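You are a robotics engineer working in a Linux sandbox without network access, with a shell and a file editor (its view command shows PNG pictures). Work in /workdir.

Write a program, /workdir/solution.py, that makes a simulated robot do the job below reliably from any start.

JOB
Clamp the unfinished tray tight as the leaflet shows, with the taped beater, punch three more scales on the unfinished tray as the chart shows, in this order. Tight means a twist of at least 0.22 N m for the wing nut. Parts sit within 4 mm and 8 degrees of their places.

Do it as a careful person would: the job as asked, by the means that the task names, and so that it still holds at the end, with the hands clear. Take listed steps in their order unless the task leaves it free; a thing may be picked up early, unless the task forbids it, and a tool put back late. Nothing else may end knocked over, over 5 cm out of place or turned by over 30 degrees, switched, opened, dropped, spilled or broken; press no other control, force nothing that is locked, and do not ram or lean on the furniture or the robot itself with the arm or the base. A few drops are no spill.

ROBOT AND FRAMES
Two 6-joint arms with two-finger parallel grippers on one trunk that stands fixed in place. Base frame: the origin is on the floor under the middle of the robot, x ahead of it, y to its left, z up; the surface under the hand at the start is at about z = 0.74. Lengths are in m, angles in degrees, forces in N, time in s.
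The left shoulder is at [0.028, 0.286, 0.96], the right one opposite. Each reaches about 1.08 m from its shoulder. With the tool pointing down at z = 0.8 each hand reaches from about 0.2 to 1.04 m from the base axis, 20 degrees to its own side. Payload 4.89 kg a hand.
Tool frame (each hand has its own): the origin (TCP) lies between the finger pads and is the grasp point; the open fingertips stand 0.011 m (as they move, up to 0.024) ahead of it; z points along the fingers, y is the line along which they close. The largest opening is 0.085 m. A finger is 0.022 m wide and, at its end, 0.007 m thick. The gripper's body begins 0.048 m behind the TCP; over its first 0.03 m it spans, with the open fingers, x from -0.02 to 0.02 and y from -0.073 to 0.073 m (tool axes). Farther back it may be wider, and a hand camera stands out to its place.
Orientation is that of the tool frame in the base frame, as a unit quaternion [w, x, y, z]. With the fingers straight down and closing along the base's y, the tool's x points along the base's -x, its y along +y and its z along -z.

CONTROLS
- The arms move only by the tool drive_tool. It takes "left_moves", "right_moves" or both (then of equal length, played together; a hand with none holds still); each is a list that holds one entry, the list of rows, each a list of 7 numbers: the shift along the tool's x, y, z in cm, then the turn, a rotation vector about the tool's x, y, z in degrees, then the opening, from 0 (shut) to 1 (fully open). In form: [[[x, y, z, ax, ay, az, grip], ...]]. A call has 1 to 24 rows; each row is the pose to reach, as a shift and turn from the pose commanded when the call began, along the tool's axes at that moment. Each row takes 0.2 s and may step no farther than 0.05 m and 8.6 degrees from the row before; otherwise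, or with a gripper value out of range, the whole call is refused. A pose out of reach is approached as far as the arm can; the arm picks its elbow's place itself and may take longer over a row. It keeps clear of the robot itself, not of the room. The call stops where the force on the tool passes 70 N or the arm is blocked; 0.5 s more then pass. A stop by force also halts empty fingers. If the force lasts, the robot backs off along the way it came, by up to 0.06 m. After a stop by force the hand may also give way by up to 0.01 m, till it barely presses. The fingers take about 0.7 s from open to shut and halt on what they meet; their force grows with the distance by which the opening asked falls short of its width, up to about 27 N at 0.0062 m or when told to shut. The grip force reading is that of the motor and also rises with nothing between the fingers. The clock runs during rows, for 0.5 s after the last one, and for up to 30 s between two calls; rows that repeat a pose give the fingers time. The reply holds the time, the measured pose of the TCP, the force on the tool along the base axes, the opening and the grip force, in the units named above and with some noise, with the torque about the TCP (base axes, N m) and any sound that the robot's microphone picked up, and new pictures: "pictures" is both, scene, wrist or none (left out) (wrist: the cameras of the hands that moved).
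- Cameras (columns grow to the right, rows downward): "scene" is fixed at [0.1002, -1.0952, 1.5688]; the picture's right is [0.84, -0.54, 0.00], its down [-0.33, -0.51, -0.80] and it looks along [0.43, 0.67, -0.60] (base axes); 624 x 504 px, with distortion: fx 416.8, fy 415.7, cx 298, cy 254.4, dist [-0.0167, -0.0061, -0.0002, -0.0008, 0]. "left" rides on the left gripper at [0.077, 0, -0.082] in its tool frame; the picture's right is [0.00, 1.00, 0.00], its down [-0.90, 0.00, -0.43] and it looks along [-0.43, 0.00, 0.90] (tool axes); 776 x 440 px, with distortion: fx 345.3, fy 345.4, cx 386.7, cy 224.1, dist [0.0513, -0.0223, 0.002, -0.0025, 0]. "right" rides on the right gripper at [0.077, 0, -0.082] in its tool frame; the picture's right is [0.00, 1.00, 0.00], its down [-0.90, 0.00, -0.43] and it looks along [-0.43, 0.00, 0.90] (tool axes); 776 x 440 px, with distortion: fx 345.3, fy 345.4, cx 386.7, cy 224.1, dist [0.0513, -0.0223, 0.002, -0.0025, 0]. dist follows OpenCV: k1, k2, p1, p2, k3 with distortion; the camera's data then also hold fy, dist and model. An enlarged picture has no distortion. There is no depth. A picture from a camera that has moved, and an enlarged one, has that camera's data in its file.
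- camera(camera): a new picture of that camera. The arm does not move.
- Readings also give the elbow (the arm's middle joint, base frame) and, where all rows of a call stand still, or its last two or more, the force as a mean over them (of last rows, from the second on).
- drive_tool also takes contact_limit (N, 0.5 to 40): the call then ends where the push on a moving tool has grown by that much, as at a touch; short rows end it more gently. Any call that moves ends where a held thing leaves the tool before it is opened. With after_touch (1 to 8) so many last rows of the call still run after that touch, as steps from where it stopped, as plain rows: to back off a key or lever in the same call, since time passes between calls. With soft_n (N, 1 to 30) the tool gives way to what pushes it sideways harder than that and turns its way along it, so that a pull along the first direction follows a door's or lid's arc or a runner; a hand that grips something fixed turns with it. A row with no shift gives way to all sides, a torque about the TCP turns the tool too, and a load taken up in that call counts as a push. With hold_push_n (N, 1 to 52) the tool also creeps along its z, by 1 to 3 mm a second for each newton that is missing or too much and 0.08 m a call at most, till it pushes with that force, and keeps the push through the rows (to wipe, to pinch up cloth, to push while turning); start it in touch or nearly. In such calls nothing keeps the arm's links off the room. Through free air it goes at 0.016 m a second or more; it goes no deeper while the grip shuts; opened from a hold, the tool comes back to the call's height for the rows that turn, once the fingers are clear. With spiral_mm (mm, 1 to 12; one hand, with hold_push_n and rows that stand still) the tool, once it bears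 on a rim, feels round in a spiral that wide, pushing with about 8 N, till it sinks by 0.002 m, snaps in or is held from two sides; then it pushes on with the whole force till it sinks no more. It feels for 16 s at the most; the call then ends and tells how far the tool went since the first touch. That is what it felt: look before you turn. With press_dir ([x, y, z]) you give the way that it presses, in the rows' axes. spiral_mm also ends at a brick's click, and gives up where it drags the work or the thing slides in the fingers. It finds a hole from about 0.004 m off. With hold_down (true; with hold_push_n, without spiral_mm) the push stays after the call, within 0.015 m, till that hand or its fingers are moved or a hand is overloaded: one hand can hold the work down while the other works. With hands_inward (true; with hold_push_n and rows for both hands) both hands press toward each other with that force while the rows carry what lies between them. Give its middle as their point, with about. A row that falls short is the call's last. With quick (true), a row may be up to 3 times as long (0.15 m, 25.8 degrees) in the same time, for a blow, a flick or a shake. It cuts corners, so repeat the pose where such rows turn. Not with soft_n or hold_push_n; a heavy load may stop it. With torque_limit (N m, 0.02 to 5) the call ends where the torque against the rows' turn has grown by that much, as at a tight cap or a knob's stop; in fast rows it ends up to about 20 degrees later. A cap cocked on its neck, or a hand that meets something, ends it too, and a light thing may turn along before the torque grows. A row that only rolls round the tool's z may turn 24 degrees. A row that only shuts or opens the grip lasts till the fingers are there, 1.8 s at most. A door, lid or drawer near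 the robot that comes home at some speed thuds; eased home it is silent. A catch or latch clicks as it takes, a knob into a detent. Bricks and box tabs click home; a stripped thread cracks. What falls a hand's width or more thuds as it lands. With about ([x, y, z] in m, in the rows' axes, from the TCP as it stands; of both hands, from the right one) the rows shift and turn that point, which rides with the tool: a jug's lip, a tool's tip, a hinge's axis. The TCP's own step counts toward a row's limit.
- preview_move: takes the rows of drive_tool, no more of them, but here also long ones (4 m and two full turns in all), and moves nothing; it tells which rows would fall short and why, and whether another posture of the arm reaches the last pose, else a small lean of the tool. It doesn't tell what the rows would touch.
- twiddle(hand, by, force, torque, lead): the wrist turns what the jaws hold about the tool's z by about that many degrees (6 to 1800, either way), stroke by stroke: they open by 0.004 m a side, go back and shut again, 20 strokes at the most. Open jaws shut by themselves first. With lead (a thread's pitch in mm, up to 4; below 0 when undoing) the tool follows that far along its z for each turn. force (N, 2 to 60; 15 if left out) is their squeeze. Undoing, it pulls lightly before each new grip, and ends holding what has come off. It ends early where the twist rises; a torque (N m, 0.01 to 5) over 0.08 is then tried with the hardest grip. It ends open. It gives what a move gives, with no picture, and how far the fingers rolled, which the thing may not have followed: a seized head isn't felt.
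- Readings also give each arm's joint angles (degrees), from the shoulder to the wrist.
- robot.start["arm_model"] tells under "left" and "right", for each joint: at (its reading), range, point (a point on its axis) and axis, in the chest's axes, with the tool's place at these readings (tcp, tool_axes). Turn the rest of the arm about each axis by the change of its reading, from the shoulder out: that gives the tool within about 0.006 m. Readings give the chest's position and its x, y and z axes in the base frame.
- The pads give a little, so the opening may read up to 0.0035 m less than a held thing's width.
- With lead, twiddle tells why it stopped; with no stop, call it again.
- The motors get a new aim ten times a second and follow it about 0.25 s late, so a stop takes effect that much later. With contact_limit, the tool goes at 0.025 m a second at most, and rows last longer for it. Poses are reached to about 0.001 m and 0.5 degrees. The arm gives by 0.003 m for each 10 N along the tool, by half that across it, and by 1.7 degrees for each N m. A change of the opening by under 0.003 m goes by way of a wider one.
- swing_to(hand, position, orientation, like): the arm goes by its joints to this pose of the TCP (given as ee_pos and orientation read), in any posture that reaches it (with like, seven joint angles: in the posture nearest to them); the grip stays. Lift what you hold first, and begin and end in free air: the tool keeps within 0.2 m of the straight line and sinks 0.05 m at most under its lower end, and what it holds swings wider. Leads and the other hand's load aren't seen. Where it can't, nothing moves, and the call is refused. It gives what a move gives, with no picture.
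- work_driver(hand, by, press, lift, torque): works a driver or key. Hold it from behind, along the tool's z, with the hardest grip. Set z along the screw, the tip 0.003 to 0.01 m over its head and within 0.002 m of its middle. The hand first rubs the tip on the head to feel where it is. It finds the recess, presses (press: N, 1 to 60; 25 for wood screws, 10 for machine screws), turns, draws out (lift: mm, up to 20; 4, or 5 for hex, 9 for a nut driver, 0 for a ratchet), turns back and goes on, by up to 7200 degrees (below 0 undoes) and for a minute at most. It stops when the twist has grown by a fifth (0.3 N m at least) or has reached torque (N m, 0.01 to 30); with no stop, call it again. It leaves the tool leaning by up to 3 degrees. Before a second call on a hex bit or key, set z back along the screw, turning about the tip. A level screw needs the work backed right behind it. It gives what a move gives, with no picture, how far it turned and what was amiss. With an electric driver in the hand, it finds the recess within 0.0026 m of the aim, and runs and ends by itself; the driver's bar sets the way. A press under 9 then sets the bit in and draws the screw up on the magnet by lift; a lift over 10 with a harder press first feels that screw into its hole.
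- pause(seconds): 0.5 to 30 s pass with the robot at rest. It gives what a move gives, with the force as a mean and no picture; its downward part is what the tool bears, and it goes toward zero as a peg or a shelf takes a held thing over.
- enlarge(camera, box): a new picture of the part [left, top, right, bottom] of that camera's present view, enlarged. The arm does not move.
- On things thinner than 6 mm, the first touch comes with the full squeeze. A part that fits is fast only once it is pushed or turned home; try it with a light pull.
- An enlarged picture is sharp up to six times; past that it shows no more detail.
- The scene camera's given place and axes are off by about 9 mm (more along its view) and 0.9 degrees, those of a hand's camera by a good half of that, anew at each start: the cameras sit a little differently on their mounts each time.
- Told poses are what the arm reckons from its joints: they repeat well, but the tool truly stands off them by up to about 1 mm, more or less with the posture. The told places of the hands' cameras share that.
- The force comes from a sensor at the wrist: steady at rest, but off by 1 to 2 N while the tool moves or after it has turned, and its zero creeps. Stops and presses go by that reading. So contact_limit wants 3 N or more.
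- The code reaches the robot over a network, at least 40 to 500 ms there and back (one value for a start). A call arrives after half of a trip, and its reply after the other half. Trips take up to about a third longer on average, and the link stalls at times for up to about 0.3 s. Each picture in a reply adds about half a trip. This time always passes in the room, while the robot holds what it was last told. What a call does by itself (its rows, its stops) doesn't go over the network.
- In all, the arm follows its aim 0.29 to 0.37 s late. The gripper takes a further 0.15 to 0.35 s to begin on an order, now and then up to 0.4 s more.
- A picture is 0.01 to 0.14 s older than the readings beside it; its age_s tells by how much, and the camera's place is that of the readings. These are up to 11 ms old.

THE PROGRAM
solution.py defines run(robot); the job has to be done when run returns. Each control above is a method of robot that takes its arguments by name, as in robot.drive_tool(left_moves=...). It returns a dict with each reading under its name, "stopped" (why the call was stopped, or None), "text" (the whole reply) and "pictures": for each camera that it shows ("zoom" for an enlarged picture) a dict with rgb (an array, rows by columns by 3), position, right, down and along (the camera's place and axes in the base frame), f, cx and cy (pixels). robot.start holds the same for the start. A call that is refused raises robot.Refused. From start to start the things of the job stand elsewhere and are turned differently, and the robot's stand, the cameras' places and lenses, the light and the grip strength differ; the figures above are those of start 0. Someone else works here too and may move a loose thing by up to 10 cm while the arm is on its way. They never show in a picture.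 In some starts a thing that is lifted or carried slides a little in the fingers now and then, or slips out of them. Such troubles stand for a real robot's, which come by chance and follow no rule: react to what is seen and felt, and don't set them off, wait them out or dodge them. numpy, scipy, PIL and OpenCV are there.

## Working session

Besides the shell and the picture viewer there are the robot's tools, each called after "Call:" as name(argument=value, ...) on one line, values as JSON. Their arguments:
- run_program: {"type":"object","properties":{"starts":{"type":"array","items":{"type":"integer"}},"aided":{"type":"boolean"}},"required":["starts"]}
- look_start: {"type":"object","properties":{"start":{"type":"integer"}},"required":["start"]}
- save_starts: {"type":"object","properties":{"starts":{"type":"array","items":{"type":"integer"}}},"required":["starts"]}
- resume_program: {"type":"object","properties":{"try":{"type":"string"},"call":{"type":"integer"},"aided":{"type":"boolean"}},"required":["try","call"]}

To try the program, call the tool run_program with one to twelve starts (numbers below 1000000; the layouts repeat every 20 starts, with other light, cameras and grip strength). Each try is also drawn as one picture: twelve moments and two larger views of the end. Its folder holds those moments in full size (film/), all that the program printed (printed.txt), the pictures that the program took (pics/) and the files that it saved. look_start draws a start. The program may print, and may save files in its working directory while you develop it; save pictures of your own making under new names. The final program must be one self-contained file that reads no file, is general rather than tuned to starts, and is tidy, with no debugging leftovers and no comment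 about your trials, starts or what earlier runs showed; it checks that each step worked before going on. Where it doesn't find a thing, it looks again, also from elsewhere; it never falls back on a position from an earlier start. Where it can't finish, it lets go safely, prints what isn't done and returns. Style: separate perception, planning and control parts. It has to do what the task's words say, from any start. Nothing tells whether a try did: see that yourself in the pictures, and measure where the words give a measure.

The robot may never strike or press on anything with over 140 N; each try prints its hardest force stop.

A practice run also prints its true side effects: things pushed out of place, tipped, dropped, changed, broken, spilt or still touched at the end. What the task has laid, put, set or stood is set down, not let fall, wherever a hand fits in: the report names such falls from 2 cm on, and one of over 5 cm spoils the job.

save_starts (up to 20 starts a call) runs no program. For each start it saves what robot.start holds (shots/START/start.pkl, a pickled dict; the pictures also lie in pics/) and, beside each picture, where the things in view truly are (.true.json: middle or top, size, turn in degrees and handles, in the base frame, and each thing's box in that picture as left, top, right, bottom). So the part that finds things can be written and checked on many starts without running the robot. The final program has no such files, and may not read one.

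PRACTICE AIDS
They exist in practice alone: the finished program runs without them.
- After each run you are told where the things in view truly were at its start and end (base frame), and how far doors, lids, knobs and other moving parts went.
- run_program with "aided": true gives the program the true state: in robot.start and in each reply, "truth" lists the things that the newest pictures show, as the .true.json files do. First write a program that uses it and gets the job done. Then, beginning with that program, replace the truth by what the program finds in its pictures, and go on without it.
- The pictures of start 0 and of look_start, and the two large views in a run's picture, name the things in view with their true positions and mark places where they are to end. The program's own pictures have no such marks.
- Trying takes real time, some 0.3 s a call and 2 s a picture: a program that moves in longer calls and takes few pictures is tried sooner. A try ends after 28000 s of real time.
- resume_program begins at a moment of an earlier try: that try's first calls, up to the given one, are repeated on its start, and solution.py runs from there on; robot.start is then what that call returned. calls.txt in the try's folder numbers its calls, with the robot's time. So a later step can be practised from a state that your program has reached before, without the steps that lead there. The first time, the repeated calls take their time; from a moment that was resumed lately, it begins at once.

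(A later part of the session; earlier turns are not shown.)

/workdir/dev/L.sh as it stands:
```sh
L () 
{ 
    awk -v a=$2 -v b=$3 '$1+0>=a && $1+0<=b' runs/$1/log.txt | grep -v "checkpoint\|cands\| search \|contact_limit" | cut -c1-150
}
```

```bash
cd /workdir; cat src/c2_plan.py
```

```text
# ---- Routes ---------------------------------------------------------------------------

TRAVEL_ROOM, LEAST_ROOM, HOVER = 0.02, 0.006, 0.055


def hand_balls(opening):
    """Fingers, camera, plug and wrist as points and balls (x, y, z, radius) in the tool's frame."""
    half, tip = opening / 2, tip_reach(opening)
    stations = (-0.07, tip - 0.047, tip - 0.006, tip)
    points = [lattice(((0.03, 0.093), (-0.013, 0.013), (-0.108, -0.082)), (6, 3, 3)),
              lattice(((-0.055, -0.03), (-0.02, 0.02), (-0.11, -0.07)), (3, 4, 4)), ring(0.0375, -0.085)]
    for z in tip - np.array([0, 6, 11, 17, 23, 29, 38, 47, 57, 68, 80, 92, 110]) / 1000:
        wide = np.interp(z, stations, (0.02, 0.0145, 0.011, 0.011))
        outer = np.interp(z, stations, (0.063 + 0.22 * half, half + 0.0315, half + 0.0135, half + 0.008))
        finger = lattice(((-wide, wide), (half if z > -0.046 else 0.007, outer), (z, z)), (4, 5, 1))
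        points += [finger, finger * [1, -1, 1]]
    return np.vstack([as_balls(np.vstack(points)), (0, 0, -0.12, 0.0375)])


def arm_bulk(arm, pose, load):
    """An arm with its hand and load as a few balls, for the other arm to keep clear of."""
    hand = np.array([(0, 0, 0, 0.035), (0, 0, -0.035, 0.045), (0, 0, -0.08, 0.06), (0.077, 0, -0.09, 0.025)])
    held = [as_balls(moved(load.pose, load.skin[::7]))] if load else []
    return np.vstack([arm.balls(pose) + [0, 0, 0, 0.03], (*arm.base, 0.11), moved_balls(pose, hand), *held])


def room_at(bench, arm, pose, balls, without=(), sink=0.0):
    """The least room round the arm and these balls of the tool; below zero if the pose is out of reach."""
    if arm.slack(pose) < 0:
        return -1.0
    placed = moved_balls(pose, balls)
    whole = np.vstack([placed, arm.balls(pose)]) - [0, 0, sink, 0]
    return min(bench.room(whole, without), arm.own_room(pose, placed[::4]))


def plan_route(bench, arm, start, goal, balls, centre, room=TRAVEL_ROOM):
    """Way points to the goal: up, across at the lowest height that is clear, and down. None if none."""
    def clear(poses):
        return all(room_at(bench, arm, pose, balls, sink=0.015) > room for pose in poses)

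    def detour(ends, outward, straighten):
        poses = arm.glide(*ends, centre=centre)
        middle = poses[(len(poses) - 1) // 2]
        if straighten:
            middle = hand_pose(place_of(middle), arm.attitude(middle)[2])
        return [ends[0], shift(outward * heading(bearing(place_of(middle) - arm.base))) @ middle, ends[1]]

    lowest = min(start[2, 3], goal[2, 3])
    for straighten, outward in itertools.product((False,) if centre.any() else (False, True), (0, 0.1, 0.2, -0.1)):
        for level in np.arange(lowest, max(lowest + 0.1, TABLE + 0.42), 0.025):
            way = [raised(end, max(0.0, level - end[2, 3])) for end in (start, goal)]
            if not clear(way):
                continue
            way = detour(way, outward, straighten) if outward or straighten else way
            poses = [pose for a, b in zip(way, way[1:]) for pose in arm.glide(a, b, 0.025, centre)]
            if min(map(arm.slack, poses)) >= 0 and clear(poses[::4]) and clear(poses):
                return way + [goal]
    return None


# ---- Grasps ---------------------------------------------------------------------------

Grasp = namedtuple("Grasp", "pose width opening cost give", defaults=(0, 0.006))
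MAKESHIFT, LOOSE = 5, 15

# Pinches as (point, closing axis, width): those to work with, and makeshift ones to lay a thing aside.
PINCHES = {
    "pad": [(0.066 * way + PAD_TOP / 2 * Z, way, 0.051) for way in heading(np.arange(0.0, 360, 45))],
    "strap": [(STRAP_TOP / 2 * Z, Y, 0.024)],
    "nut": [(0.021 * Z, X, 0.0455)],
    "beater": [(BEATER_TOP / 2 * Z - 0.02 * X, Y, 0.047)],
    "punch": [(0.058 * Z, Y, 0.0122)],
}
MAKESHIFTS = {
    "strap": [(STRAP_TOP / 2 * Z, X, 0.066)] + [(STRAP_TOP / 2 * Z + x * X, Y, 0.024) for x in (-0.024, 0.024)],
    "nut": [(0.027 * Z + x * X, Y, 0.0056) for x in (-0.021, 0.021)] + [(0.008 * Z, Y, 0.019)],
    "punch": [(z * Z, Y, 0.0122) for z in (0.032, 0.045, 0.072, 0.085)],
    "beater": [(BEATER_BALANCE + x * X, *side) for x in (0, -0.025, 0.025) for side in ((Y, 0.047), (Z, 0.030))]
              + [(BEATER_BALANCE, unit(Y + slope * Z), 0.052) for slope in (-0.25, 0.25)],
}
HANDY_YAWS = {"beater": (-45, 0, 45), "tray": (-135, -90), "punch": (90, -90)}


def pinch_pose(point, closing, lean, width, floor):
    """The tool pose that pinches this point with the fingers over the floor: a low one with the pads' corners."""
    along = moved(turn(closing, lean), unit(closing * closing[2] - Z))
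    across = np.cross(closing, along)
    spare = point[2] - floor - width / 2 * abs(closing[2])
    inset = min(0.011, spare / max(2 * abs(across[2]), 1e-6))
    depth = min(0.015, (spare - inset * abs(across[2])) / -along[2])
    pose = shift(point + (depth - tip_reach(width)) * along + min(0.011 - inset, 0.011) * np.sign(across[2]) * across)
    pose[:3, :3] = np.c_[across, closing, along]
    return pose


def lowest(thing, pose):
    corners = np.vstack([corners for corners, _ in SHAPES["nut"].solids]) if thing.kind == "nut" else thing.skin
    return moved(pose, corners)[:, 2].min()


def grasps(thing, makeshift=False):
    """The ways to take hold of a thing as it lies, each with the tool's pose in the thing's frame."""
    if thing.kind == "tray":
        for angle, roll in itertools.product(np.arange(0.0, 360, 10), (90, -90)):
            rim = hand_pose(0.150 * heading(angle) + 0.036 * Z, angle + 180, 58) @ turn(Z, roll)
            yield Grasp(rim @ shift(0, 0, 0.0125), 0.006, 0.017)
        return
    floor = lowest(thing, thing.pose) + (0.0025 if tilt_of(thing.pose) < 20 else 0.001)
    most = 30 if makeshift else 10 if thing.kind == "beater" else 20
    leans = range(-most, most + 1, 10) if tilt_of(thing.pose) < 20 else range(-60, 61, 5)
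    pinches = [(*pinch, 0) for pinch in PINCHES[thing.kind]]
    pinches += [(*pinch, MAKESHIFT) for pinch in MAKESHIFTS.get(thing.kind, ()) if makeshift]
    for (point, axis, width, cost), flip in itertools.product(pinches, (1, -1)):
        closing = flip * thing.pose[:3, :3] @ axis
        if abs(closing[2]) > 0.7 or (thing.kind == "beater" and flip < 0 and not makeshift):
            continue
        for lean in leans:
            pose = inverse(thing.pose) @ pinch_pose(moved(thing.pose, point), closing, lean, width, floor)
            yield Grasp(pose, width, min(width + 0.018, FULL_OPENING), cost)
            yield Grasp(pose, width, width + 0.008, cost + 2)
    if makeshift and thing.kind in SMALL:
        yield from loose_grasps(thing, floor)


def loose_grasps(thing, floor):
    """Grasps from any side, for a small part in a tight place. It turns as the fingers shut on it."""
    skin = moved(thing.pose, thing.skin) - thing.middle()
    for closing, lean in itertools.product(heading(np.arange(0.0, 360, 15)), (0, 20, 35, 50, 62)):
        span = np.ptp(skin[abs(skin @ np.cross(closing, Z)) < 0.014 + lean / 1500] @ closing)
        if span + 0.008 <= FULL_OPENING:
            pose = pinch_pose(thing.middle(), closing, lean, max(span - 0.02, 0.012), floor)
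            yield Grasp(inverse(thing.pose) @ pose, span, span + 0.008, LOOSE, span - 0.003)


def backed(pose, distance, straight=False):
    """A grasp drawn back out of its grip: along the fingers, or as nearly upward as they allow."""
    closing = pose[:3, 1]
    return shift(distance * (-pose[:3, 2] if straight else unit(Z - closing * closing[2]))) @ pose


def hover(thing):
    """How far over its grasp a hand stops to look at a thing. The beater's tape has to be in view."""
    return HOVER + 0.05 * (thing.kind == "beater")


def strain(arm, pose):
    """How awkward a pose is for the arm: much lean, a wound wrist, joints near their limits."""
    slack = min(arm.slack(pose), arm.slack(raised(backed(pose, 0.05), 0.05)))
    if slack < 1:
        return np.inf
    return (180 - tilt_of(pose)) / 10 + max(0.0, 20 - slack) / 6 + abs(arm.posture(pose)[0][5]) / 120


def lane(pose, straight):
    """The way from a grasp to free air."""
    poses = [backed(pose, distance, straight) for distance in (0, 0.015, 0.03, HOVER)]
    return poses + [raised(poses[-1], 0.025), raised(poses[-1], 0.05)]


def lane_room(bench, arm, grasp, place, thing):
    """The least room round the open hand on its lane, with the thing where it lies or at a goal."""
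    least, balls = np.inf, hand_balls(grasp.opening)
    for pose in lane(place @ grasp.pose, place is thing.pose and lies_loose(thing.kind, place)):
        least = min(least, room_at(bench, arm, pose, balls, (thing,)))
        if least < 0:
            break
    return least


def comes_free(bench, thing, grasp):
    """Whether a small part that is drawn out along the lane gets past all that is beside and over it."""
    skin = moved_balls(inverse(grasp.pose), as_balls(thing.skin))
    rooms = [bench.room(moved_balls(pose, skin), (thing,)) for pose in lane(thing.pose @ grasp.pose, True)]
    return min(rooms[1:3]) > min(rooms[0], -0.003) and min(rooms[3:]) > 0.001


def plan_transfer(bench, arm, thing, goals, makeshift=False):
    """The easiest grasp that serves to take a thing and to set it at one of the goals: (grasp, goal)."""
    options, rooms, barred = [], {}, set()

    def room(grasp, place):
        if (id(grasp), id(place)) not in rooms:
            rooms[id(grasp), id(place)] = lane_room(bench, arm, grasp, place, thing)
        return rooms[id(grasp), id(place)]

    for grasp in list(grasps(thing, makeshift)):
        failures = sum(is_near(thing.pose @ grasp.pose, failed, 0.03, 25) for failed in thing.failed_grasps)
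        cost = grasp.cost + strain(arm, thing.pose @ grasp.pose) + (4 * failures if failures < 2 else np.inf)
        if cost < np.inf and room(grasp, thing.pose) > 0:
            if thing.kind not in SMALL or comes_free(bench, thing, grasp):
                options += [(cost + strain(arm, goal @ grasp.pose) + apart(thing.pose, goal)[1] / 180, grasp, goal)
                            for goal in goals]
    options = sorted((option for option in options if option[0] < np.inf), key=lambda option: option[0])
    for wanted, extra_cost in ((0.008, 4), (0.004, np.inf), (0.0015, np.inf if makeshift else 0)):
        for cost, grasp, goal in options:
            if cost - options[0][0] < extra_cost and room(grasp, thing.pose) > wanted < room(grasp, goal):
                if plan_carry(bench, arm, thing, grasp, goal):
                    return grasp, goal
                rooms[id(grasp), id(thing.pose if id(grasp) in barred else goal)] = -1.0
                barred.add(id(grasp))
    return None


def loaded_balls(thing, hold, width):
    return np.vstack([hand_balls(width), as_balls(moved(hold, thing.skin))])


def plan_carry(bench, arm, thing, grasp, goal):
    hold = inverse(grasp.pose)
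    return plan_route(bench.after({thing: None}), arm, thing.pose @ grasp.pose, goal @ grasp.pose,
                      loaded_balls(thing, hold, grasp.width), place_of(hold), 2 * LEAST_ROOM)


def crosswise_pinch(beater, x, flip=1):
    """The upright pinch across the beater at this place along it, however it lies."""
    closing = flip * unit(np.cross(Z, beater.pose[:3, 0]))
    width = np.ptp(moved(beater.pose, SHAFT) @ closing)
    pose = pinch_pose(moved(beater.pose, x * X + BEATER_TOP / 2 * Z), closing, 0, width, TABLE + 0.003)
    return Grasp(inverse(beater.pose) @ pose, width, width + 0.014, MAKESHIFT, width - 0.024)


def plan_slide(bench, arm, beater):
    """The shortest way to draw the beater, unlifted, to where its middle can be taken: (grasp, goal) or None."""
    def room(pose):
        return bench.room(as_balls(moved(raised(pose, 0.002), beater.skin)), (beater,))

    def fits(grasp, poses, least):
        return all(lane_room(bench, arm, grasp, pose, beater) > least for pose in poses)

    middle, tightest = crosswise_pinch(beater, -0.02), min(room(beater.pose) - 0.002, 0.003)
    pinches = [crosswise_pinch(beater, x, flip) for x in (-0.085, 0.07, -0.13, 0.12) for flip in (1, -1)]
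    pinches = [pinch for pinch in pinches if fits(pinch, [beater.pose], 0.002)]
    ways = sorted(lattice(((-0.15, 0.15), (-0.05, 0.05), (0, 0)), (21, 11, 1)), key=lambda way: abs(way) @ (1, 3, 0))
    for way in () if fits(middle, [beater.pose], 0.008) else moved(turn(Z, yaw_of(beater.pose)), ways):
        path = [shift(share * way) @ beater.pose for share in np.linspace(0.2, 1, 5)]
        if (bench.from_edge(moved(path[-1], BEATER_BALANCE))[0] > 0.045 and fits(middle, path[-1:], 0.009)
                and min(map(room, path)) > tightest):
            for least, pinch in itertools.product((0.006, 0.002), pinches):
                if fits(pinch, [beater.pose, *path], least):
                    return pinch, path[-1]
    return None


def ways_out(bench, thing):
    """Level shifts that bring a small part to where there is more room over it, the best first."""
    def headroom(way):
        return bench.gaps(thing.middle() + way + np.outer((0.015, 0.04, 0.07), Z), (thing,)).min()

    def is_free(way):
        swept = np.vstack([moved(thing.pose, thing.skin) + share * way for share in np.linspace(0.2, 1, 5)])
        return bench.from_edge(swept).min() > 0.04 and bench.room(as_balls(swept + 0.006 * Z), (thing,)) > -0.004

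    ways = [length * way for way in heading(np.arange(0.0, 360, 15)) for length in (0.02, 0.045, 0.08)]
    ways = [way for way in ways if headroom(way) > headroom(0) + 0.005 and is_free(way)]
    return sorted(ways, key=lambda way: np.linalg.norm(way) / 10 - min(headroom(way), 0.04))


def plan_push(bench, arm, thing):
    """How the shut fingertips can push a small part out of a tight place: (first pose, last pose) or None."""
    balls, skin = hand_balls(0), moved(thing.pose, thing.skin) - thing.middle()
    tools = []
    for lean, yaw, roll in itertools.product((0, 20, 35, 50, 62), range(0, 360, 30), (0, 90)):
        tool = hand_pose(thing.middle(), yaw, lean) @ turn(Z, roll) @ shift(-tip_reach(0) * Z)
        tools.append(raised(tool, lowest(thing, thing.pose) + 0.002 - moved_balls(tool, balls)[:, 2].min()))
    tools = [tool for tool in tools if strain(arm, tool) < np.inf]
    for way, aside in itertools.product(ways_out(bench, thing), (0, 0.009, -0.009)):
        ahead, left = unit(way), np.cross(Z, unit(way))
        rear = (skin[abs(skin @ left - aside) < 0.014] @ ahead).min() * ahead + aside * left
        for tool in tools:
            first, last = (shift(rear + part) @ tool for part in (-0.017 * ahead, way - 0.01 * ahead))
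            stations = [(pose, ()) for pose in lane(first, True)]
            stations += [(pose, (thing,)) for pose in lane(last, True) + arm.glide(first, last, 0.01)]
            if all(room_at(bench, arm, pose, balls, without) > 0.0015 for pose, without in stations):
                return first, last
    return None


def any_yaw(pose, step=30):
    return [pose @ turn(Z, yaw) for yaw in range(0, 360, step)]


def free_spots(benches, thing, size):
    """Places on the table with room for this size on each of these benches, the near and wide ones first."""
    spots = Grid(*BENCH, 0.03).points(TABLE).reshape(-1, 3)
    rooms = [benches[0].from_edge(spots), benches[0].fronts.min() - 0.015 - spots[:, 0]]
    rooms += [bench.gaps(spots + height * Z, (thing,)) for bench in benches for height in (0.005, 0.07)]
    room = np.min(rooms, 0) - size
    costs = np.linalg.norm(spots - thing.middle(), axis=1) - 4 * np.minimum(room, 0.09)
    return [shift(spots[k]) for k in np.argsort(costs) if room[k] > 0.04]


def aside_goals(benches, thing, lying=UPRIGHT):
    """Poses on free spots of the table for a thing that is to lie in this way."""
    handy = lying is RESTS.get(thing.kind, [UPRIGHT])[0] and thing.kind in HANDY_YAWS
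    lying = shift(-moved(lying, thing.skin).mean(0)) @ lying
    lying = raised(lying, -lowest(thing, lying))
    spots = free_spots(benches, thing, np.ptp(thing.skin, axis=0).max() / 2)[:40:13]
    return [spot @ turn(Z, yaw) @ lying
            for spot in spots for yaw in (HANDY_YAWS[thing.kind] if handy else range(0, 360, 45))]


def dumping_poses(bench, thing, tool):
    """Tool poses that bring a held thing's middle onto free spots of the table.

    The punch is laid flat, and what stood on edge is tipped so that it rolls onto its side.
    """
    angle = 90 * is_standing(thing.kind, thing.pose) + 40 * is_on_edge(thing.kind, thing.pose)
    axis = tool[:3, 1] if thing.kind == "punch" else thing.pose[:3, int(abs(thing.pose[2, 0]) > 0.7)]
    tool = max((turn(axis, way * angle) @ shift(-thing.middle()) @ tool for way in (1, -1)), key=tilt_of)
    spots = free_spots([bench], thing, np.ptp(thing.skin, axis=0).max() / 2)[::5]
    return [spot @ turn(Z, yaw) @ tool for spot in spots for yaw in (0, -50, 50, -100, 100, -150, 150)]


def spots_near(bench, thing, pose):
    """This place on the table and places up to 3.6 cm from it, as far as they are free. The nearest come first."""
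    offsets = sorted(lattice(((-0.03, 0.03), (-0.03, 0.03), (0, 0)), (5, 7, 1)), key=np.linalg.norm)
    spots = [pose @ shift(offset) for offset in offsets if np.linalg.norm(offset) < 0.0365]
    inland = min(bench.from_edge(place_of(pose))[0], 0.035)
    return [spot for spot in spots if bench.from_edge(place_of(spot))[0] >= inland
            and bench.gaps(moved(spot, thing.skin), (thing,)).min() > 0.003]


def entry_height(bench, thing, goal):
    """How far over its goal a thing is still well clear of all that it has to pass on its way down."""
    skin = moved_balls(goal, as_balls(thing.skin))
    heights = np.arange(0.008, 0.2, 0.003)
    return next((height for height in heights if bench.room(skin + [0, 0, height, 0], (thing,)) > 0.02), 0.2)


def viewpoints(target, distance, yaw):
    """Tool poses from which the hand's camera looks at the target from about this side."""
    for extra, pitch in itertools.product((0, 25, -25), (25, 10, 40, -10, 52)):
        yield hand_pose(target, yaw + extra, pitch - 25.5) @ shift(-moved(CAMERA, distance * Z))


def search_places(bench, thing):
    """Where to look for a lost thing, and how far round: its last place, under the tray's rim, the whole table."""
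    last, tray = thing.middle(), bench.one("tray")
    spots = Grid(bench.board[:2, 3] - (0.08, 0.9), bench.board[:2, 3] + (0.3, 0.3), 0.28).xy.reshape(-1, 2)
    places = [(np.r_[spot, bench.ground(spot) + 0.03], 0.21) for spot in (last[:2], *spots[bench.from_edge(spots) > 0.05])]
    if thing.kind in SMALL:
        places += [(np.r_[spot, bench.ground(spot, (tray,)) + 0.01], 0.11)
                   for spot in (place_of(tray.pose) + ring(0.14, 0, 6))[:, :2]]
    return sorted(places, key=lambda place: level_gap(place[0], last))
```

```bash
cd /workdir; cat src/d1_skills.py
```

```text
# ---- Looking and carrying --------------------------------------------------------------

SURVEY = {"left": [((0.50, 0.10, 1.13), 0, -15), ((0.55, 0.12, 1.13), -85, -15)],
          "right": [((0.42, -0.66, 1.13), 0, -20), ((0.62, -0.68, 1.14), 0, -12), ((0.58, -0.62, 1.14), -90, -8),
                    ((0.58, -0.52, 1.14), 90, -15), ((0.56, -0.20, 1.14), 90, 0), ((0.42, -0.12, 1.14), 0, -25),
                    ((0.56, -0.10, 1.14), -80, -8), ((0.56, -0.10, 1.14), 0, -5)]}
REST = {"left": hand_pose((0.36, 0.56, 1.12)), "right": hand_pose((0.45, -0.66, 1.10))}
FEELS = {"strap": 1, "nut": 1, "punch": 3}


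class Worker:
    """Both hands at the bench, with the skills to find, take and set down loose things."""

    def __init__(self, robot):
        readings = dict(robot.start)
        self.left, self.right = Hand(robot, "left", readings), Hand(robot, "right", readings)
        self.bench = None

    def survey(self):
        """Look over the whole table, calibrate both cameras on its grain, and find all the things."""
        views = {}
        self.right.move(hand_pose(*SURVEY["right"][0]))
        for hand in (self.left, self.right):
            views[hand.side] = []
            for viewpoint in SURVEY[hand.side]:
                hand.move(hand_pose(*viewpoint))
                views[hand.side].append(hand.view())
            if hand is self.left:
                hand.move(REST["left"])
        mounts, agreeing = calibrate(views)
        if agreeing < 200:
            raise Trouble("the views of the table do not agree")
        for hand in (self.left, self.right):
            hand.mount, hand.wood = mounts[hand.side], wood_tint(views[hand.side])
            for view in views[hand.side]:
                view.wood = hand.wood
        self.bench = read_bench(views["left"] + views["right"])
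        if self.bench is None:
            raise Trouble("the clamping board is not in view")

    def measure_studs(self):
        """See each stud from two sides: that gives its place, and the camera's error close to the hand."""
        hand, sightings = self.right, []
        for stud in self.bench.studs:
            outward = bearing(place_of(stud) - hand.arm.base)
            sightings.append([])
            for yaw in sorted((outward - 100, outward + 70), key=lambda a: abs(a - hand.arm.attitude(hand.pose)[2])):
                self.travel(hand, hand_pose(place_of(stud) + 0.06 * Z, yaw, -8))
                sightings[-1].append(hand.view(place_of(stud) - 0.015 * Z, 0.035))
        self.bench.studs, hand.mount = locate_studs(self.bench.studs, sightings, hand.mount)
        first, second = map(place_of, self.bench.studs)
        self.bench.board = shift((first + second) / 2 - STUD_TOP * Z) @ turn(Z, bearing(first - second) - 90)

    def other(self, hand):
        return self.left if hand is self.right else self.right

    def scene(self, hand, parking=False):
        """The bench with the other arm, which is out of the way unless it is loaded or this one parks."""
        other = self.other(hand)
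        pose = other.pose if other.load or parking else REST[other.side]
        return self.bench.with_arm(arm_bulk(other.arm, pose, other.load))

    def route(self, hand, goal, room=TRAVEL_ROOM, start=None):
        if hand.load:
            balls, centre = loaded_balls(hand.load, hand.hold, hand.width), place_of(hand.hold)
        else:
            balls, centre = hand_balls(max(hand.opening, hand.width)), 0 * Z
        scene = self.scene(hand, goal is REST[hand.side])
        return plan_route(scene, hand.arm, hand.pose if start is None else start, goal, balls, centre, room)

    def roundabout_route(self, hand, goal):
        """A route on which the hand does all its turning high over the board."""
        hubs = [shift(place_of(self.bench.board) + 0.33 * Z - place_of(end)) @ end for end in (hand.pose, goal)]
        legs = [self.route(hand, end, LEAST_ROOM, start) for start, end in zip([hand.pose, *hubs], [*hubs, goal])]
        return sum(legs, []) if all(legs) else None

    def travel(self, hand, goal):
        """Go to the goal by a clear route. The other hand gets out of the way first, if it is empty."""
        if not self.other(hand).load and goal is not REST[hand.side]:
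            self.park(self.other(hand))
        way = self.route(hand, goal) or self.route(hand, goal, LEAST_ROOM) or self.roundabout_route(hand, goal)
        if way is None:
            raise Trouble(f"there is no clear way for the {hand.side} hand")
        hand.move(*way[:-1])
        if not is_near(way[-2], goal, 0.001, 1):
            hand.move(goal, step=0.025)

    def park(self, hand):
        if not is_near(hand.pose, REST[hand.side], 0.02, 5):
            self.travel(hand, REST[hand.side])

    def look_round(self, hand, point, distance, radius, count):
        """Views of a place from so many sides, as far as the hand gets there and nothing is in the way."""
        if hand.load:
            raise Trouble(f"the {hand.side} hand is not empty")
        views, balls = [], hand_balls(FULL_OPENING)
        hand.opening = FULL_OPENING
        for yaw in (-70, 10, 90, 160, -140):
            for pose in viewpoints(point, distance, yaw) if len(views) < count else ():
                if (self.bench.sees(place_of(pose @ CAMERA), point)
                        and room_at(self.bench, hand.arm, pose, balls, sink=0.015) > TRAVEL_ROOM
                        and self.route(hand, pose)):
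                    self.travel(hand, pose)
                    views.append(hand.view(point, radius))
                    break
        return views

    def inspect(self, hand, thing, guess):
        """Look closely whether a thing lies about here, and take in its exact pose if so."""
        size, count = max(BULKS[thing.kind]), 2 if thing.kind in ROUND or is_standing(thing.kind, guess) else 3
        point = landmark(thing.kind, guess)
        radius = size + 0.025 + level_gap(point, middle_of(thing.kind, guess))
        views = self.look_round(hand, point, 0.24 + size, radius, count)
        score, pose = examine(self.bench, thing, guess, views)
        thing.lost = score < SURE[thing.kind]
        if not thing.lost:
            thing.pose = pose

    def search(self, hand, thing):
        """Find a thing that is not where it was: near that place first, then all over the table."""
        tried = []
        for place, reach in search_places(self.bench, thing):
            views = self.look_round(hand, place, 0.2 + reach, 1.2 * reach, 3)
            for _, pose in candidates(self.bench, thing, views, (place - reach, place + reach))[:3] if views else ():
                if not any(is_near(pose, other, 0.015, 180) for other in tried):
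                    tried.append(pose)
                    self.inspect(hand, thing, pose)
                if not thing.lost:
                    return
        raise DeadEnd(f"the {thing.kind} is nowhere to be seen")

    def confirm(self, hand, thing):
        """Look from where the hand is that a thing lies as believed, and take in its exact pose."""
        view = hand.view(thing.middle(), max(BULKS[thing.kind]) + 0.025)
        score, pose = recheck(self.bench, thing, view)
        if score < LIKELY:
            thing.lost = True
            raise Trouble(f"the {thing.kind} is no longer where it was")
        thing.pose = pose

    def seize(self, hand, thing, grasp):
        """Go to a thing, see that it is still there, and shut the fingers on it."""
        if hand.load:
            raise Trouble(f"the {hand.side} hand is not empty")
        planned, straight = thing.pose @ grasp.pose, lies_loose(thing.kind, thing.pose)
        thing.failed_grasps.append(planned)
        hand.opening = max(grasp.opening, 0.05) if thing.kind == "strap" and not grasp.cost else grasp.opening
        self.travel(hand, backed(planned, hover(thing), straight))
        if not straight or (hand.looks_down and grasp.cost < LOOSE):
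            self.confirm(hand, thing)
        goal = thing.pose @ grasp.pose
        if not is_near(planned, goal, 0.014 if thing.kind == "beater" else 0.006, 10):
            thing.failed_grasps.clear()
            raise Trouble(f"the {thing.kind} lies otherwise than planned for")
        hand.opening = grasp.opening
        hand.move(backed(goal, 0.025, straight), step=0.02)
        if hand.touch(goal, 8.0, 0.004) and not is_near(hand.pose, goal, 0.003, 5):
            thing.lost = True
            raise Trouble(f"the fingers met something on their way to the {thing.kind}")
        hand.grip(0)
        if not self.has_hold(hand, thing, grasp):
            thing.lost = True
            hand.grip(grasp.opening)
            raise Trouble(f"the fingers did not close on the {thing.kind} as they should")
        thing.failed_grasps.clear()
        hand.take_load(thing, inverse(hand.pose) @ thing.pose)

    def has_hold(self, hand, thing, grasp):
        """Whether the shut fingers are as far apart as they should be and, on the beater, at the right place."""
        if thing.kind == "beater" and grasp.cost < MAKESHIFT:
            seen = locate_beater(thing.pose, hand.view())
            if seen is None or not is_near(seen, thing.pose, 0.01, 8):
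                return False
        return max(0.0012, grasp.width - grasp.give) < hand.width < grasp.width + 0.005

    def take(self, hand, thing, grasp):
        self.seize(hand, thing, grasp)
        if lies_loose(thing.kind, thing.pose) and tilt_of(hand.pose) < 175:
            hand.move(backed(hand.pose, HOVER, straight=True), step=0.02)

    def look_at_load(self, hand):
        """See how the held thing sits in the fingers. Gives the view."""
        thing = hand.load
        if thing.kind == "punch":
            view = hand.view(moved(thing.pose, 0.018 * Z), 0.032)
        else:
            view = hand.view(thing.middle(), max(BULKS[thing.kind]) + 0.02)
        pose = refit_held(thing.kind, thing.pose, view)
        if pose is None:
            raise Trouble(f"the {thing.kind} is not held as it should be")
        thing.pose, hand.hold = pose, inverse(hand.pose) @ pose
        return view

    def lower(self, hand, goal):
        """Lower the held thing till it is borne. A small one that stops early feels for its way."""
        thing = hand.load
        for feel in range(FEELS.get(thing.kind, 0) + 1):
            if feel:
                hand.drive([np.eye(4)] * 2, hold_push_n=5, spiral_mm=5, press_dir=list(-hand.pose[2, :3]))
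            hand.touch(raised(hand.pose, goal[2, 3] - thing.pose[2, 3] - 0.008))
            if thing.pose[2, 3] < goal[2, 3] + (0.005 if thing.kind in ("strap", "nut") else 0.009):
                return
        raise Trouble(f"the {thing.kind} does not go down into its place")

    def put(self, hand, goal, opening):
        """Carry the held thing over the goal, set it down, let go, and look at it."""
        thing = hand.load
        above = raised(goal, entry_height(self.bench, thing, goal))
        self.travel(hand, raised(above, 0.012) @ inverse(hand.hold))
        if thing.kind != "tray":
            with contextlib.suppress(Trouble):
                self.look_at_load(hand)
        hand.move(above @ inverse(hand.hold), step=0.01)
        self.lower(hand, goal)
        self.release(hand, opening)
        thing.pose = goal
        if thing.kind == "tray" or (lies_loose(thing.kind, goal) and not hand.looks_down):
            self.inspect(hand, thing, goal)
        else:
            self.confirm(hand, thing)

    def release(self, hand, opening):
        height = hover(hand.load)
        hand.forget_load()
        hand.grip(opening)
        hand.move(backed(hand.pose, height), step=0.02)

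    def transfer(self, hands, thing, goals, makeshift=False):
        """Set a thing at one of the goals with the first of these hands that can. Tells whether one could."""
        for hand in hands:
            plan = plan_transfer(self.scene(hand), hand.arm, thing, goals, makeshift)
            if plan:
                grasp, goal = plan
                self.take(hand, thing, grasp)
                if grasp.cost < LOOSE and not is_on_edge(thing.kind, goal):
                    self.put(hand, goal, grasp.opening)
                else:
                    self.let_go(hand)
                return True
        return False

    def slide_free(self, beater):
        """Draw the beater away from what is beside it. Tells whether a hand could."""
        for hand in (self.right, self.left):
            plan = plan_slide(self.scene(hand), hand.arm, beater)
            if plan:
                grasp, goal = plan
                self.seize(hand, beater, grasp)
                hand.touch(goal @ inverse(hand.hold), 15.0, 0.005)
                self.release(hand, grasp.opening)
                self.inspect(hand, beater, beater.pose)
                return True
        return False

    def push_free(self, thing):
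        """Push a small part out of a place in which it cannot be pinched. Tells whether a hand could."""
        for hand in (self.right, self.left):
            plan = not hand.load and plan_push(self.scene(hand), hand.arm, thing)
            if plan:
                first, last = plan
                hand.opening = 0.001
                self.travel(hand, backed(first, HOVER, straight=True))
                thing.lost = True
                if not hand.touch(first, 6.0, 0.004):
                    hand.touch(last, 8.0, 0.004)
                hand.move(backed(hand.pose, HOVER, straight=True), step=0.02)
                return True
        return False

    def lay_aside(self, thing, benches):
        """Move a thing to a free spot: set right if it can be, else left as it lies."""
        right_way, slides = RESTS.get(thing.kind, [UPRIGHT])[0], thing.kind == "beater"
        if slides and is_near(thing.pose, at_rest(self.bench, thing, thing.pose), 0.003, 2) and self.slide_free(thing):
            return
        for lying in (right_way, thing.pose)[is_on_edge(thing.kind, thing.pose):]:
            if self.transfer((self.right, self.left), thing, aside_goals(benches, thing, lying), makeshift=True):
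                return
        if not (self.slide_free(thing) if slides else thing.kind in SMALL and self.push_free(thing)):
            thing.lost = True
            raise DeadEnd(f"there is no way to take the {thing.kind}")

    def bring(self, thing, goals, distance, angle, hands=None):
        """One try at setting a thing down at one of its goals; it is laid aside first if it lies badly."""
        def is_there():
            return not thing.lost and not thing.fallen and any(is_near(thing.pose, goal, distance, angle) for goal in goals)

        if thing.lost:
            self.search(self.right, thing)
        if not is_there() and not self.transfer(hands or (self.right,), thing, goals):
            self.lay_aside(thing, [self.bench])
        return is_there()

    def lay_down(self, hand):
        """Set the held thing down on a free part of the table, or where it is if it does not come away."""
        thing, hand.held_width = hand.load, 0
        with contextlib.suppress(Trouble):
            if not hand.touch(raised(hand.pose, 0.02), 20.0):
                height = 0.6 * max(BULKS[thing.kind]) + 0.05
                goals = (raised(goal, height) for goal in dumping_poses(self.bench, thing, hand.pose))
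                self.travel(hand, next((goal for goal in goals if self.route(hand, goal)), hand.pose))
        if hand.load:
            hand.touch(raised(hand.pose, TABLE - hand.pose[2, 3]), 8.0)
            hand.forget_load(lost=True)

    def let_go(self, hand):
        """Leave the hand empty and in free air."""
        if hand.load:
            with contextlib.suppress(Trouble):
                self.lay_down(hand)
        if hand.opening == 0:
            hand.grip(min(hand.width + 0.014, FULL_OPENING))
        if hand.pose[2, 3] < TABLE + 0.2:
            hand.move(backed(hand.pose, HOVER, straight=True), step=0.02)

    def free_hands(self, hands=None):
        for hand in hands or (self.right, self.left):
            with contextlib.suppress(Trouble):
                self.let_go(hand)

    def stand_back(self):
        """End with both hands empty and clear of the work."""
        if self.bench:
            self.free_hands()
            for hand in (self.right, self.left):
                with contextlib.suppress(Trouble):
                    self.park(hand)

    def persist(self, step, *arguments, tries=14, recover=None):
        """Try a step till it tells that it is done; after trouble, free the hands first."""
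        dead_ends = 0
        for _ in range(tries):
            try:
                if step(*arguments):
                    return
            except Trouble as trouble:
                dead_ends += isinstance(trouble, DeadEnd)
                if dead_ends > 1:
                    raise
                print(f"Trying again: {trouble}.")
                (recover or self.free_hands)()
        raise Trouble("it did not work in several tries")
```

```bash
cd /workdir; . dev/L.sh; grep -n "no clear way\|fell short" runs/052_start103/log.txt | head -20; grep -n "no clear way\|fell short" runs/052_start105/log.txt | head; cat dev/log.py | head -120
```

```text
91: 730.2 take 234 nut (463.9,15.0,811.4 y-31.6 t118.4) w 0.0601 cost 15 !the right hand fell short of its goal
92: 730.2 Trying again: the right hand fell short of its goal.
93: 738.8 take 237 nut (445.2,25.5,820.0 y-29.8 t118.2) w 0.0601 cost 15 !the right hand fell short of its goal
94: 738.8 Trying again: the right hand fell short of its goal.
99: 788.0 take 240 punch (359.9,560.2,1118.6 y179.7 t179.6) w 0.085 cost 0 !there is no clear way for the right hand
100: 788.0 Trying again: there is no clear way for the right hand.
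101: 789.8 take 241 punch (359.9,560.2,1118.6 y179.7 t179.6) w 0.085 cost 0 !there is no clear way for the right hand
102: 789.8 Trying again: there is no clear way for the right hand.
103: 791.9 take 242 punch (359.9,560.2,1118.6 y179.7 t179.6) w 0.085 cost 0 !there is no clear way for the right hand
104: 791.9 Trying again: there is no clear way for the right hand.
105: 794.0 take 243 punch (359.9,560.2,1118.6 y179.7 t179.6) w 0.085 cost 0 !there is no clear way for the right hand
106: 794.0 Trying again: there is no clear way for the right hand.
107: 796.2 take 244 punch (359.9,560.2,1118.6 y179.7 t179.6) w 0.085 cost 0 !there is no clear way for the right hand
108: 796.2 Trying again: there is no clear way for the right hand.
114: 793.7 take 281 punch (360.0,559.9,1118.7 y179.9 t179.7) w 0.085 cost 0 !there is no clear way for the right hand
115: 793.7 Trying again: there is no clear way for the right hand.
116: 794.8 take 282 punch (359.9,559.9,1118.7 y179.9 t179.7) w 0.085 cost 0 !there is no clear way for the right hand
117: 794.8 Trying again: there is no clear way for the right hand.
118: 795.8 take 283 punch (359.9,559.9,1118.7 y179.9 t179.7) w 0.085 cost 0 !there is no clear way for the right hand
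119: 795.8 Trying again: there is no clear way for the right hand.
120: 796.9 take 284 punch (360.0,559.9,1118.7 y179.9 t179.7) w 0.085 cost 0 !there is no clear way for the right hand
121: 796.9 Trying again: there is no clear way for the right hand.
122: 797.9 take 285 punch (359.9,560.0,1118.7 y179.9 t179.7) w 0.085 cost 0 !there is no clear way for the right hand
123: 797.9 Trying again: there is no clear way for the right hand.

# ================= DEV ONLY =================
import pickle, time, traceback
np.set_printoptions(precision=4,suppress=True,linewidth=200)
D=dict(n=0,views={},truth=[],log=[],W=None)
def log(*a,show=False):
    t=D['W'].right.readings['time_s'] if D['W'] else 0
    s=f'{t:6.1f} '+' '.join(str(x) for x in a); D['log'].append(s)
    if show: print(s)
def ps(T): return f'({T[0,3]*1000:.1f},{T[1,3]*1000:.1f},{T[2,3]*1000:.1f} y{yaw_of(T):.1f} t{tilt_of(T):.1f})'
def terr(th):
    c=[t for t in D['truth'] if th.kind in t['name']]
    if not c: return 'no truth'
    t=min(c,key=lambda t:np.linalg.norm(t['centre']-th.middle()))
    return f"err{((th.middle()-t['centre'])*1000).round(1)} yaw{wrap(yaw_of(th.pose)-t['yaw'],180 if th.kind in('nut','strap') else 360):.1f} tilt {tilt_of(th.pose):.1f}/{t['tilt']}"
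class Spy:
    def __init__(s,r): s.r=r; s.start=r.start; s.Refused=r.Refused
    def __getattr__(s,n):
        def f(**k):
            if D.get('over'): raise Abort('time')
            D['n']+=1; o=getattr(s.r,n)(**k)
            if o.get('time_s',0)>D.get('cap',2600): D['over']=1
            if n in('camera','enlarge'): D['truth']=o.get('truth') or []; D['pic']=list(o['pictures'].values())[0]
            ex=[l for l in o['text'].split('\n') if l.startswith('heard')]
            if o.get('stopped') or ex: log('   call',D['n'],[x for x in k if 'moves' not in x],(o['stopped'] or '')[:110],ex or '')
            return o
        return f
def patch(cls,name,after=None,before=None):
    f=getattr(cls,name)
    def g(*a,**k):
        if before: before(*a,**k)
        r=None
        try: r=f(*a,**k); return r
        except Trouble as e: r='!'+str(e); raise
        finally:
            if after: after(r,*a,**k)
    setattr(cls,name,g)
def keep(v,h,*a,**k):
    p=dict(D['pic']); p['rgb']=cv2.imencode('.png',np.asarray(p['rgb'],np.uint8))[1]
    D['views'][D['n']]=dict(pic=p,args=(h.reading('ee_pos'),h.width,h.mount,h.wood),side=h.side,truth=D['truth'],things=[(t.kind,t.pose) for t in D['W'].bench.things] if D['W'].bench else [])
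patch(Worker,'__init__',lambda r,w,*a:D.update(W=w))
patch(Hand,'view',keep)
patch(Worker,'survey',lambda r,w:log('survey',r,*[f'{t.kind}{"LOST" if t.lost else ps(t.pose)}' for t in w.bench.things],'fronts',(np.percentile(w.bench.fronts,[0,100])-w.bench.board[0,3]).round(3)))
patch(Worker,'measure_studs',lambda r,w:log('studs',r,*map(ps,w.bench.studs),ps(w.bench.board)))
patch(Worker,'confirm',lambda r,w,h,t:log(' confirm',D['n'],t.kind,f'{D.get("score",0):.2f}',ps(t.pose),terr(t),r or ''))
patch(Worker,'look_at_load',lambda r,w,h:log(' load',D['n'],h.load.kind,'slid',(1000*(h.hold-D['hold'])[:3,3]).round(1),f'{apart(h.hold,D["hold"])[1]:.1f}',terr(h.load)),lambda w,h:D.update(hold=h.hold))
patch(Worker,'seize',lambda r,w,h,t,g:log('take',D['n'],t.kind,ps(h.pose),'w',h.width,'cost',g.cost,r or ''))
patch(Worker,'put',lambda r,w,h,g,*a:log('put',D['n'],ps(g),r or ''))
patch(Worker,'search',lambda r,w,h,t:log('search',D['n'],t.kind,ps(t.pose),terr(t),r or ''))
patch(Hand,'touch',lambda r,h,g,*a,**k:log('  touch',r,'left',(1000*(h.pose-g)[:3,3]).round(1),'F',h.reading('ft_force')))
patch(Clamping,'reach_nut',lambda r,c,n,*a:log(' nut',D['n'],r,terr(n)))
patch(Clamping,'run_down',lambda r,c,n,s:log('run_down',D['n'],r,f'{(n.pose[2,3]-s[2,3])*1000:.1f}'))
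patch(Clamping,'tighten',lambda r,c,n,s,m:log('tighten',D['n'],r,m,'|',*D.pop('tq',[])))
def _dr(r,h,ch,*a,**k):
    if h.opening==.028 and len(ch)>2: D.setdefault('tq',[]).append(f"{yaw_of(h.pose):.0f}:{h.reading('ft_torque')[2]:.2f}")
    elif k.get('torque_limit'): log('  roll',f'{yaw_of(h.pose):.1f}','w',h.width,'F',h.reading('ft_force'),'T',h.reading('ft_torque'))
patch(Hand,'drive',_dr)
_refit=recheck
def recheck(*a,**k):
    r=_refit(*a,**k); D['score']=r[0]; return r
_run=run
def run(robot):
    t0=time.process_time()
    try: (globals().get('experiment') or _run)(Spy(robot))
    except Abort: log('ABORT',show=True)
    except Exception as e: log('EXC',traceback.format_exc()); print('EXC',traceback.extract_tb(e.__traceback__)[-1].name,repr(e)[:150])
    log('end calls',D['n'],f'cpu {time.process_time()-t0:.0f}',show=True)
    open('log.txt','w').write('\n'.join(D['log'])+'\n'); pickle.dump(D['views'],open('views.pkl','wb')); pickle.dump(D['states'],open('states.pkl','wb'))
patch(Worker,'inspect',lambda r,w,h,t,g:log(' inspect',D['n'],t.kind,f'{D.get("score",0):.2f}','LOST' if t.lost else ps(t.pose),terr(t),r or ''))
_examine=examine
def examine(*a,**k):
    r=_examine(*a,**k); D['score']=r[0]; return r
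import builtins,collections
D['said']=collections.Counter(); D['states']={}
class Abort(BaseException): pass
def print(*a):
    s=' '.join(map(str,a))
    if s.startswith('Trying'):
        log(s); D['said'][s]+=1; s=f"{D['W'].right.readings['time_s']:.0f} {s[14:]}"
    builtins.print(s)
    if max(D['said'].values(),default=0)>=D.get('repeat',4) and 'slipped' not in D['said'].most_common(1)[0][0]: D['said'].clear(); raise Abort(s)
def checkpoint(name):
    w=D['W']; b=dict(w.bench.__dict__); b['things']=[dict(kind=t.kind,home=t.home,pose=t.pose,held=t.held,lost=t.lost) for t in w.bench.things]; b.pop('grid'); b['inland']=b['inland']>0
    D['states'][name]=dict(n=D['n'],bench=b,hands={h.side:dict(opening=h.opening,mount=h.mount,wood=h.wood,hold=h.hold,held_width=h.held_width,load=h.load and h.load.kind) for h in(w.left,w.right)})
    log('== checkpoint',name,D['n'])
for _n in('lay_tray','start_nuts','tighten_nuts'): patch(Clamping,_n,lambda r,c,_n=_n:checkpoint(_n))
_cand=candidates
def candidates(b,t,v,r):
    F=_cand(b,t,v,r)
    if t.kind in SMALL: log(' cands',D['n'],*[f'{s:.2f}{ps(p)}' for s,p in F[:3]]); checkpoint('search%d'%D['n'])
    return F
_lp=locate_punch
def locate_punch(pose,view,slot):
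    r=_lp(pose,view,slot); t=Thing('punch',r[1]); L=D['W'].left
    D['views'][D['n']]['extra']=dict(holder=L.pose,width=L.width,slot=slot)
    log(' punch',D['n'],f'{r[0]:.2f}','off',(1000*(inverse(slot)@r[1])[:3,3]).round(1),'moved',(1000*(r[1]-pose)[:3,3]@slot[:3,:3]).round(1),'tie',(1000*(view.pose-view.tool@CAMERA@D['W'].right.mount)[:2,3]).round(1),terr(t),'F',L.reading('ft_force'))
    return r
_cw=cut_width
def cut_width(v,s):
    r=_cw(v,s); log(' cut',D['n'],f'{r*1000:.2f}'); D['views'][D['n']].setdefault('extra',dict(cut=s)); return r
patch(Punching,'strike',lambda r,p,s:log('strike',D['n'],r or ''))
patch(Punching,'take_tools',lambda r,p:checkpoint('tools%d'%D['n']))
_rs=read_spin
def read_spin(p,v):
    r=_rs(p,v); log(' spin',D['n'],r); D['views'][D['n']]['extra']=dict(spin=r); return r
```

```bash
cd /workdir; . dev/L.sh; L 052_start103 560 800; echo ------; L 052_start105 700 800; tail -22 runs/052_start103/calls.txt | cut -c1-260
```

```text
 605.8  inspect 195 strap 0.95 (512.9,-443.5,740.0 y40.9 t0.0) err[-0.1 -0.5  0. ] yaw-0.1 tilt 0.0/0 
 615.5  confirm 197 strap 0.97 (513.3,-443.2,740.0 y40.9 t0.0) err[ 0.3 -0.2  0. ] yaw-0.1 tilt 0.0/0 
 621.3   touch False left [ 0.4 -0.1  0.7] F [ 0.2  0.2 -0.1]
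 622.9 take 200 strap (513.7,-443.3,767.3 y-139.5 t179.9) w 0.0242 cost 2 
 629.2  load 203 strap slid [ 0.2 -0.5  0. ] 0.0 err[ 0.2  0.5 -0.4] yaw0.2 tilt 0.3/0
 637.0   touch True left [0.4 0.4 6.8] F [0.3 0.6 0.4]
 641.0  confirm 208 strap 0.74 (554.9,-359.5,827.0 y89.7 t0.0) err[-0.1  0.5  1. ] yaw-0.3 tilt 0.0/0 
 641.0 put 208 (554.8,-359.2,827.0 y89.9 t0.0) 
 650.0  confirm 211 nut 0.89 (397.2,-92.6,740.0 y86.8 t0.0) err[ 0.2 -1.6  0.2] yaw0.8 tilt 0.0/0 
 655.8   touch False left [ 0.3  0.5 -0.1] F [ 0.4 -0.3  0.1]
 658.1 take 214 nut (395.2,-91.9,767.5 y176.8 t159.7) w 0.0452 cost 0 
 667.3 Trying again: slipped*.
 712.6  inspect 232 nut 0.78 (501.4,-18.9,781.0 y-174.3 t103.0) err[ 0.1 -1.1  0. ] yaw-0.3 tilt 103.0/103 
 730.2 take 234 nut (463.9,15.0,811.4 y-31.6 t118.4) w 0.0601 cost 15 !the right hand fell short of its goal
 730.2 Trying again: the right hand fell short of its goal.
 738.8 take 237 nut (445.2,25.5,820.0 y-29.8 t118.2) w 0.0601 cost 15 !the right hand fell short of its goal
 738.8 Trying again: the right hand fell short of its goal.
 740.9 PUSH False nut (-55.1,174.5,38.0 y-174.2 t103.0)
 740.9 Trying again: there is no way to take the nut.
 788.0 take 240 punch (359.9,560.2,1118.6 y179.7 t179.6) w 0.085 cost 0 !there is no clear way for the right hand
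 788.0 Trying again: there is no clear way for the right hand.
 789.8 take 241 punch (359.9,560.2,1118.6 y179.7 t179.6) w 0.085 cost 0 !there is no clear way for the right hand
 789.8 Trying again: there is no clear way for the right hand.
 791.9 take 242 punch (359.9,560.2,1118.6 y179.7 t179.6) w 0.085 cost 0 !there is no clear way for the right hand
 791.9 Trying again: there is no clear way for the right hand.
 794.0 take 243 punch (359.9,560.2,1118.6 y179.7 t179.6) w 0.085 cost 0 !there is no clear way for the right hand
 794.0 Trying again: there is no clear way for the right hand.
 796.2 take 244 punch (359.9,560.2,1118.6 y179.7 t179.6) w 0.085 cost 0 !there is no clear way for the right hand
 796.2 Trying again: there is no clear way for the right hand.
 796.2 ABORT
 796.2 end calls 244 cpu 301
------
 727.6  inspect 266 nut 0.71 (662.1,-165.5,740.0 y-166.2 t0.3) err[ 0.2 -0.5  0.3] yaw-0.2 tilt 0.3/0 
 745.2   touch False left [-0.5  0.3 -0. ] F [ 0.1 -0.6  0.1]
 746.7 take 271 nut (669.3,-160.7,768.6 y-149.7 t145.2) w 0.0191 cost 15 
 751.3   touch False left [ 0.4 -0.6 -0.1] F [0.4 0.2 0.3]
 763.0   touch True left [ 0.  -0.1 28.5] F [0.3 0.2 0.4]
 766.2 Trying again: the nut is nowhere to be seen.
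 793.7 take 281 punch (360.0,559.9,1118.7 y179.9 t179.7) w 0.085 cost 0 !there is no clear way for the right hand
 793.7 Trying again: there is no clear way for the right hand.
 794.8 take 282 punch (359.9,559.9,1118.7 y179.9 t179.7) w 0.085 cost 0 !there is no clear way for the right hand
 794.8 Trying again: there is no clear way for the right hand.
 795.8 take 283 punch (359.9,559.9,1118.7 y179.9 t179.7) w 0.085 cost 0 !there is no clear way for the right hand
 795.8 Trying again: there is no clear way for the right hand.
 796.9 take 284 punch (360.0,559.9,1118.7 y179.9 t179.7) w 0.085 cost 0 !there is no clear way for the right hand
 796.9 Trying again: there is no clear way for the right hand.
 797.9 take 285 punch (359.9,560.0,1118.7 y179.9 t179.7) w 0.085 cost 0 !there is no clear way for the right hand
 797.9 Trying again: there is no clear way for the right hand.
 797.9 ABORT
 797.9 end calls 285 cpu 261
223 683.0 s drive_tool
224 683.5 s enlarge
225 697.2 s drive_tool
226 699.6 s drive_tool
227 700.1 s enlarge
228 704.9 s drive_tool
229 705.4 s enlarge
230 710.7 s drive_tool
231 712.6 s drive_tool
232 713.2 s enlarge
233 728.8 s drive_tool
234 730.2 s drive_tool
235 732.4 s drive_tool
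236 737.5 s drive_tool
237 738.8 s drive_tool
238 740.9 s drive_tool
239 756.0 s drive_tool
240 788.0 s drive_tool
241 789.8 s drive_tool
242 791.9 s drive_tool
243 794.0 s drive_tool
244 796.2 s drive_tool
```

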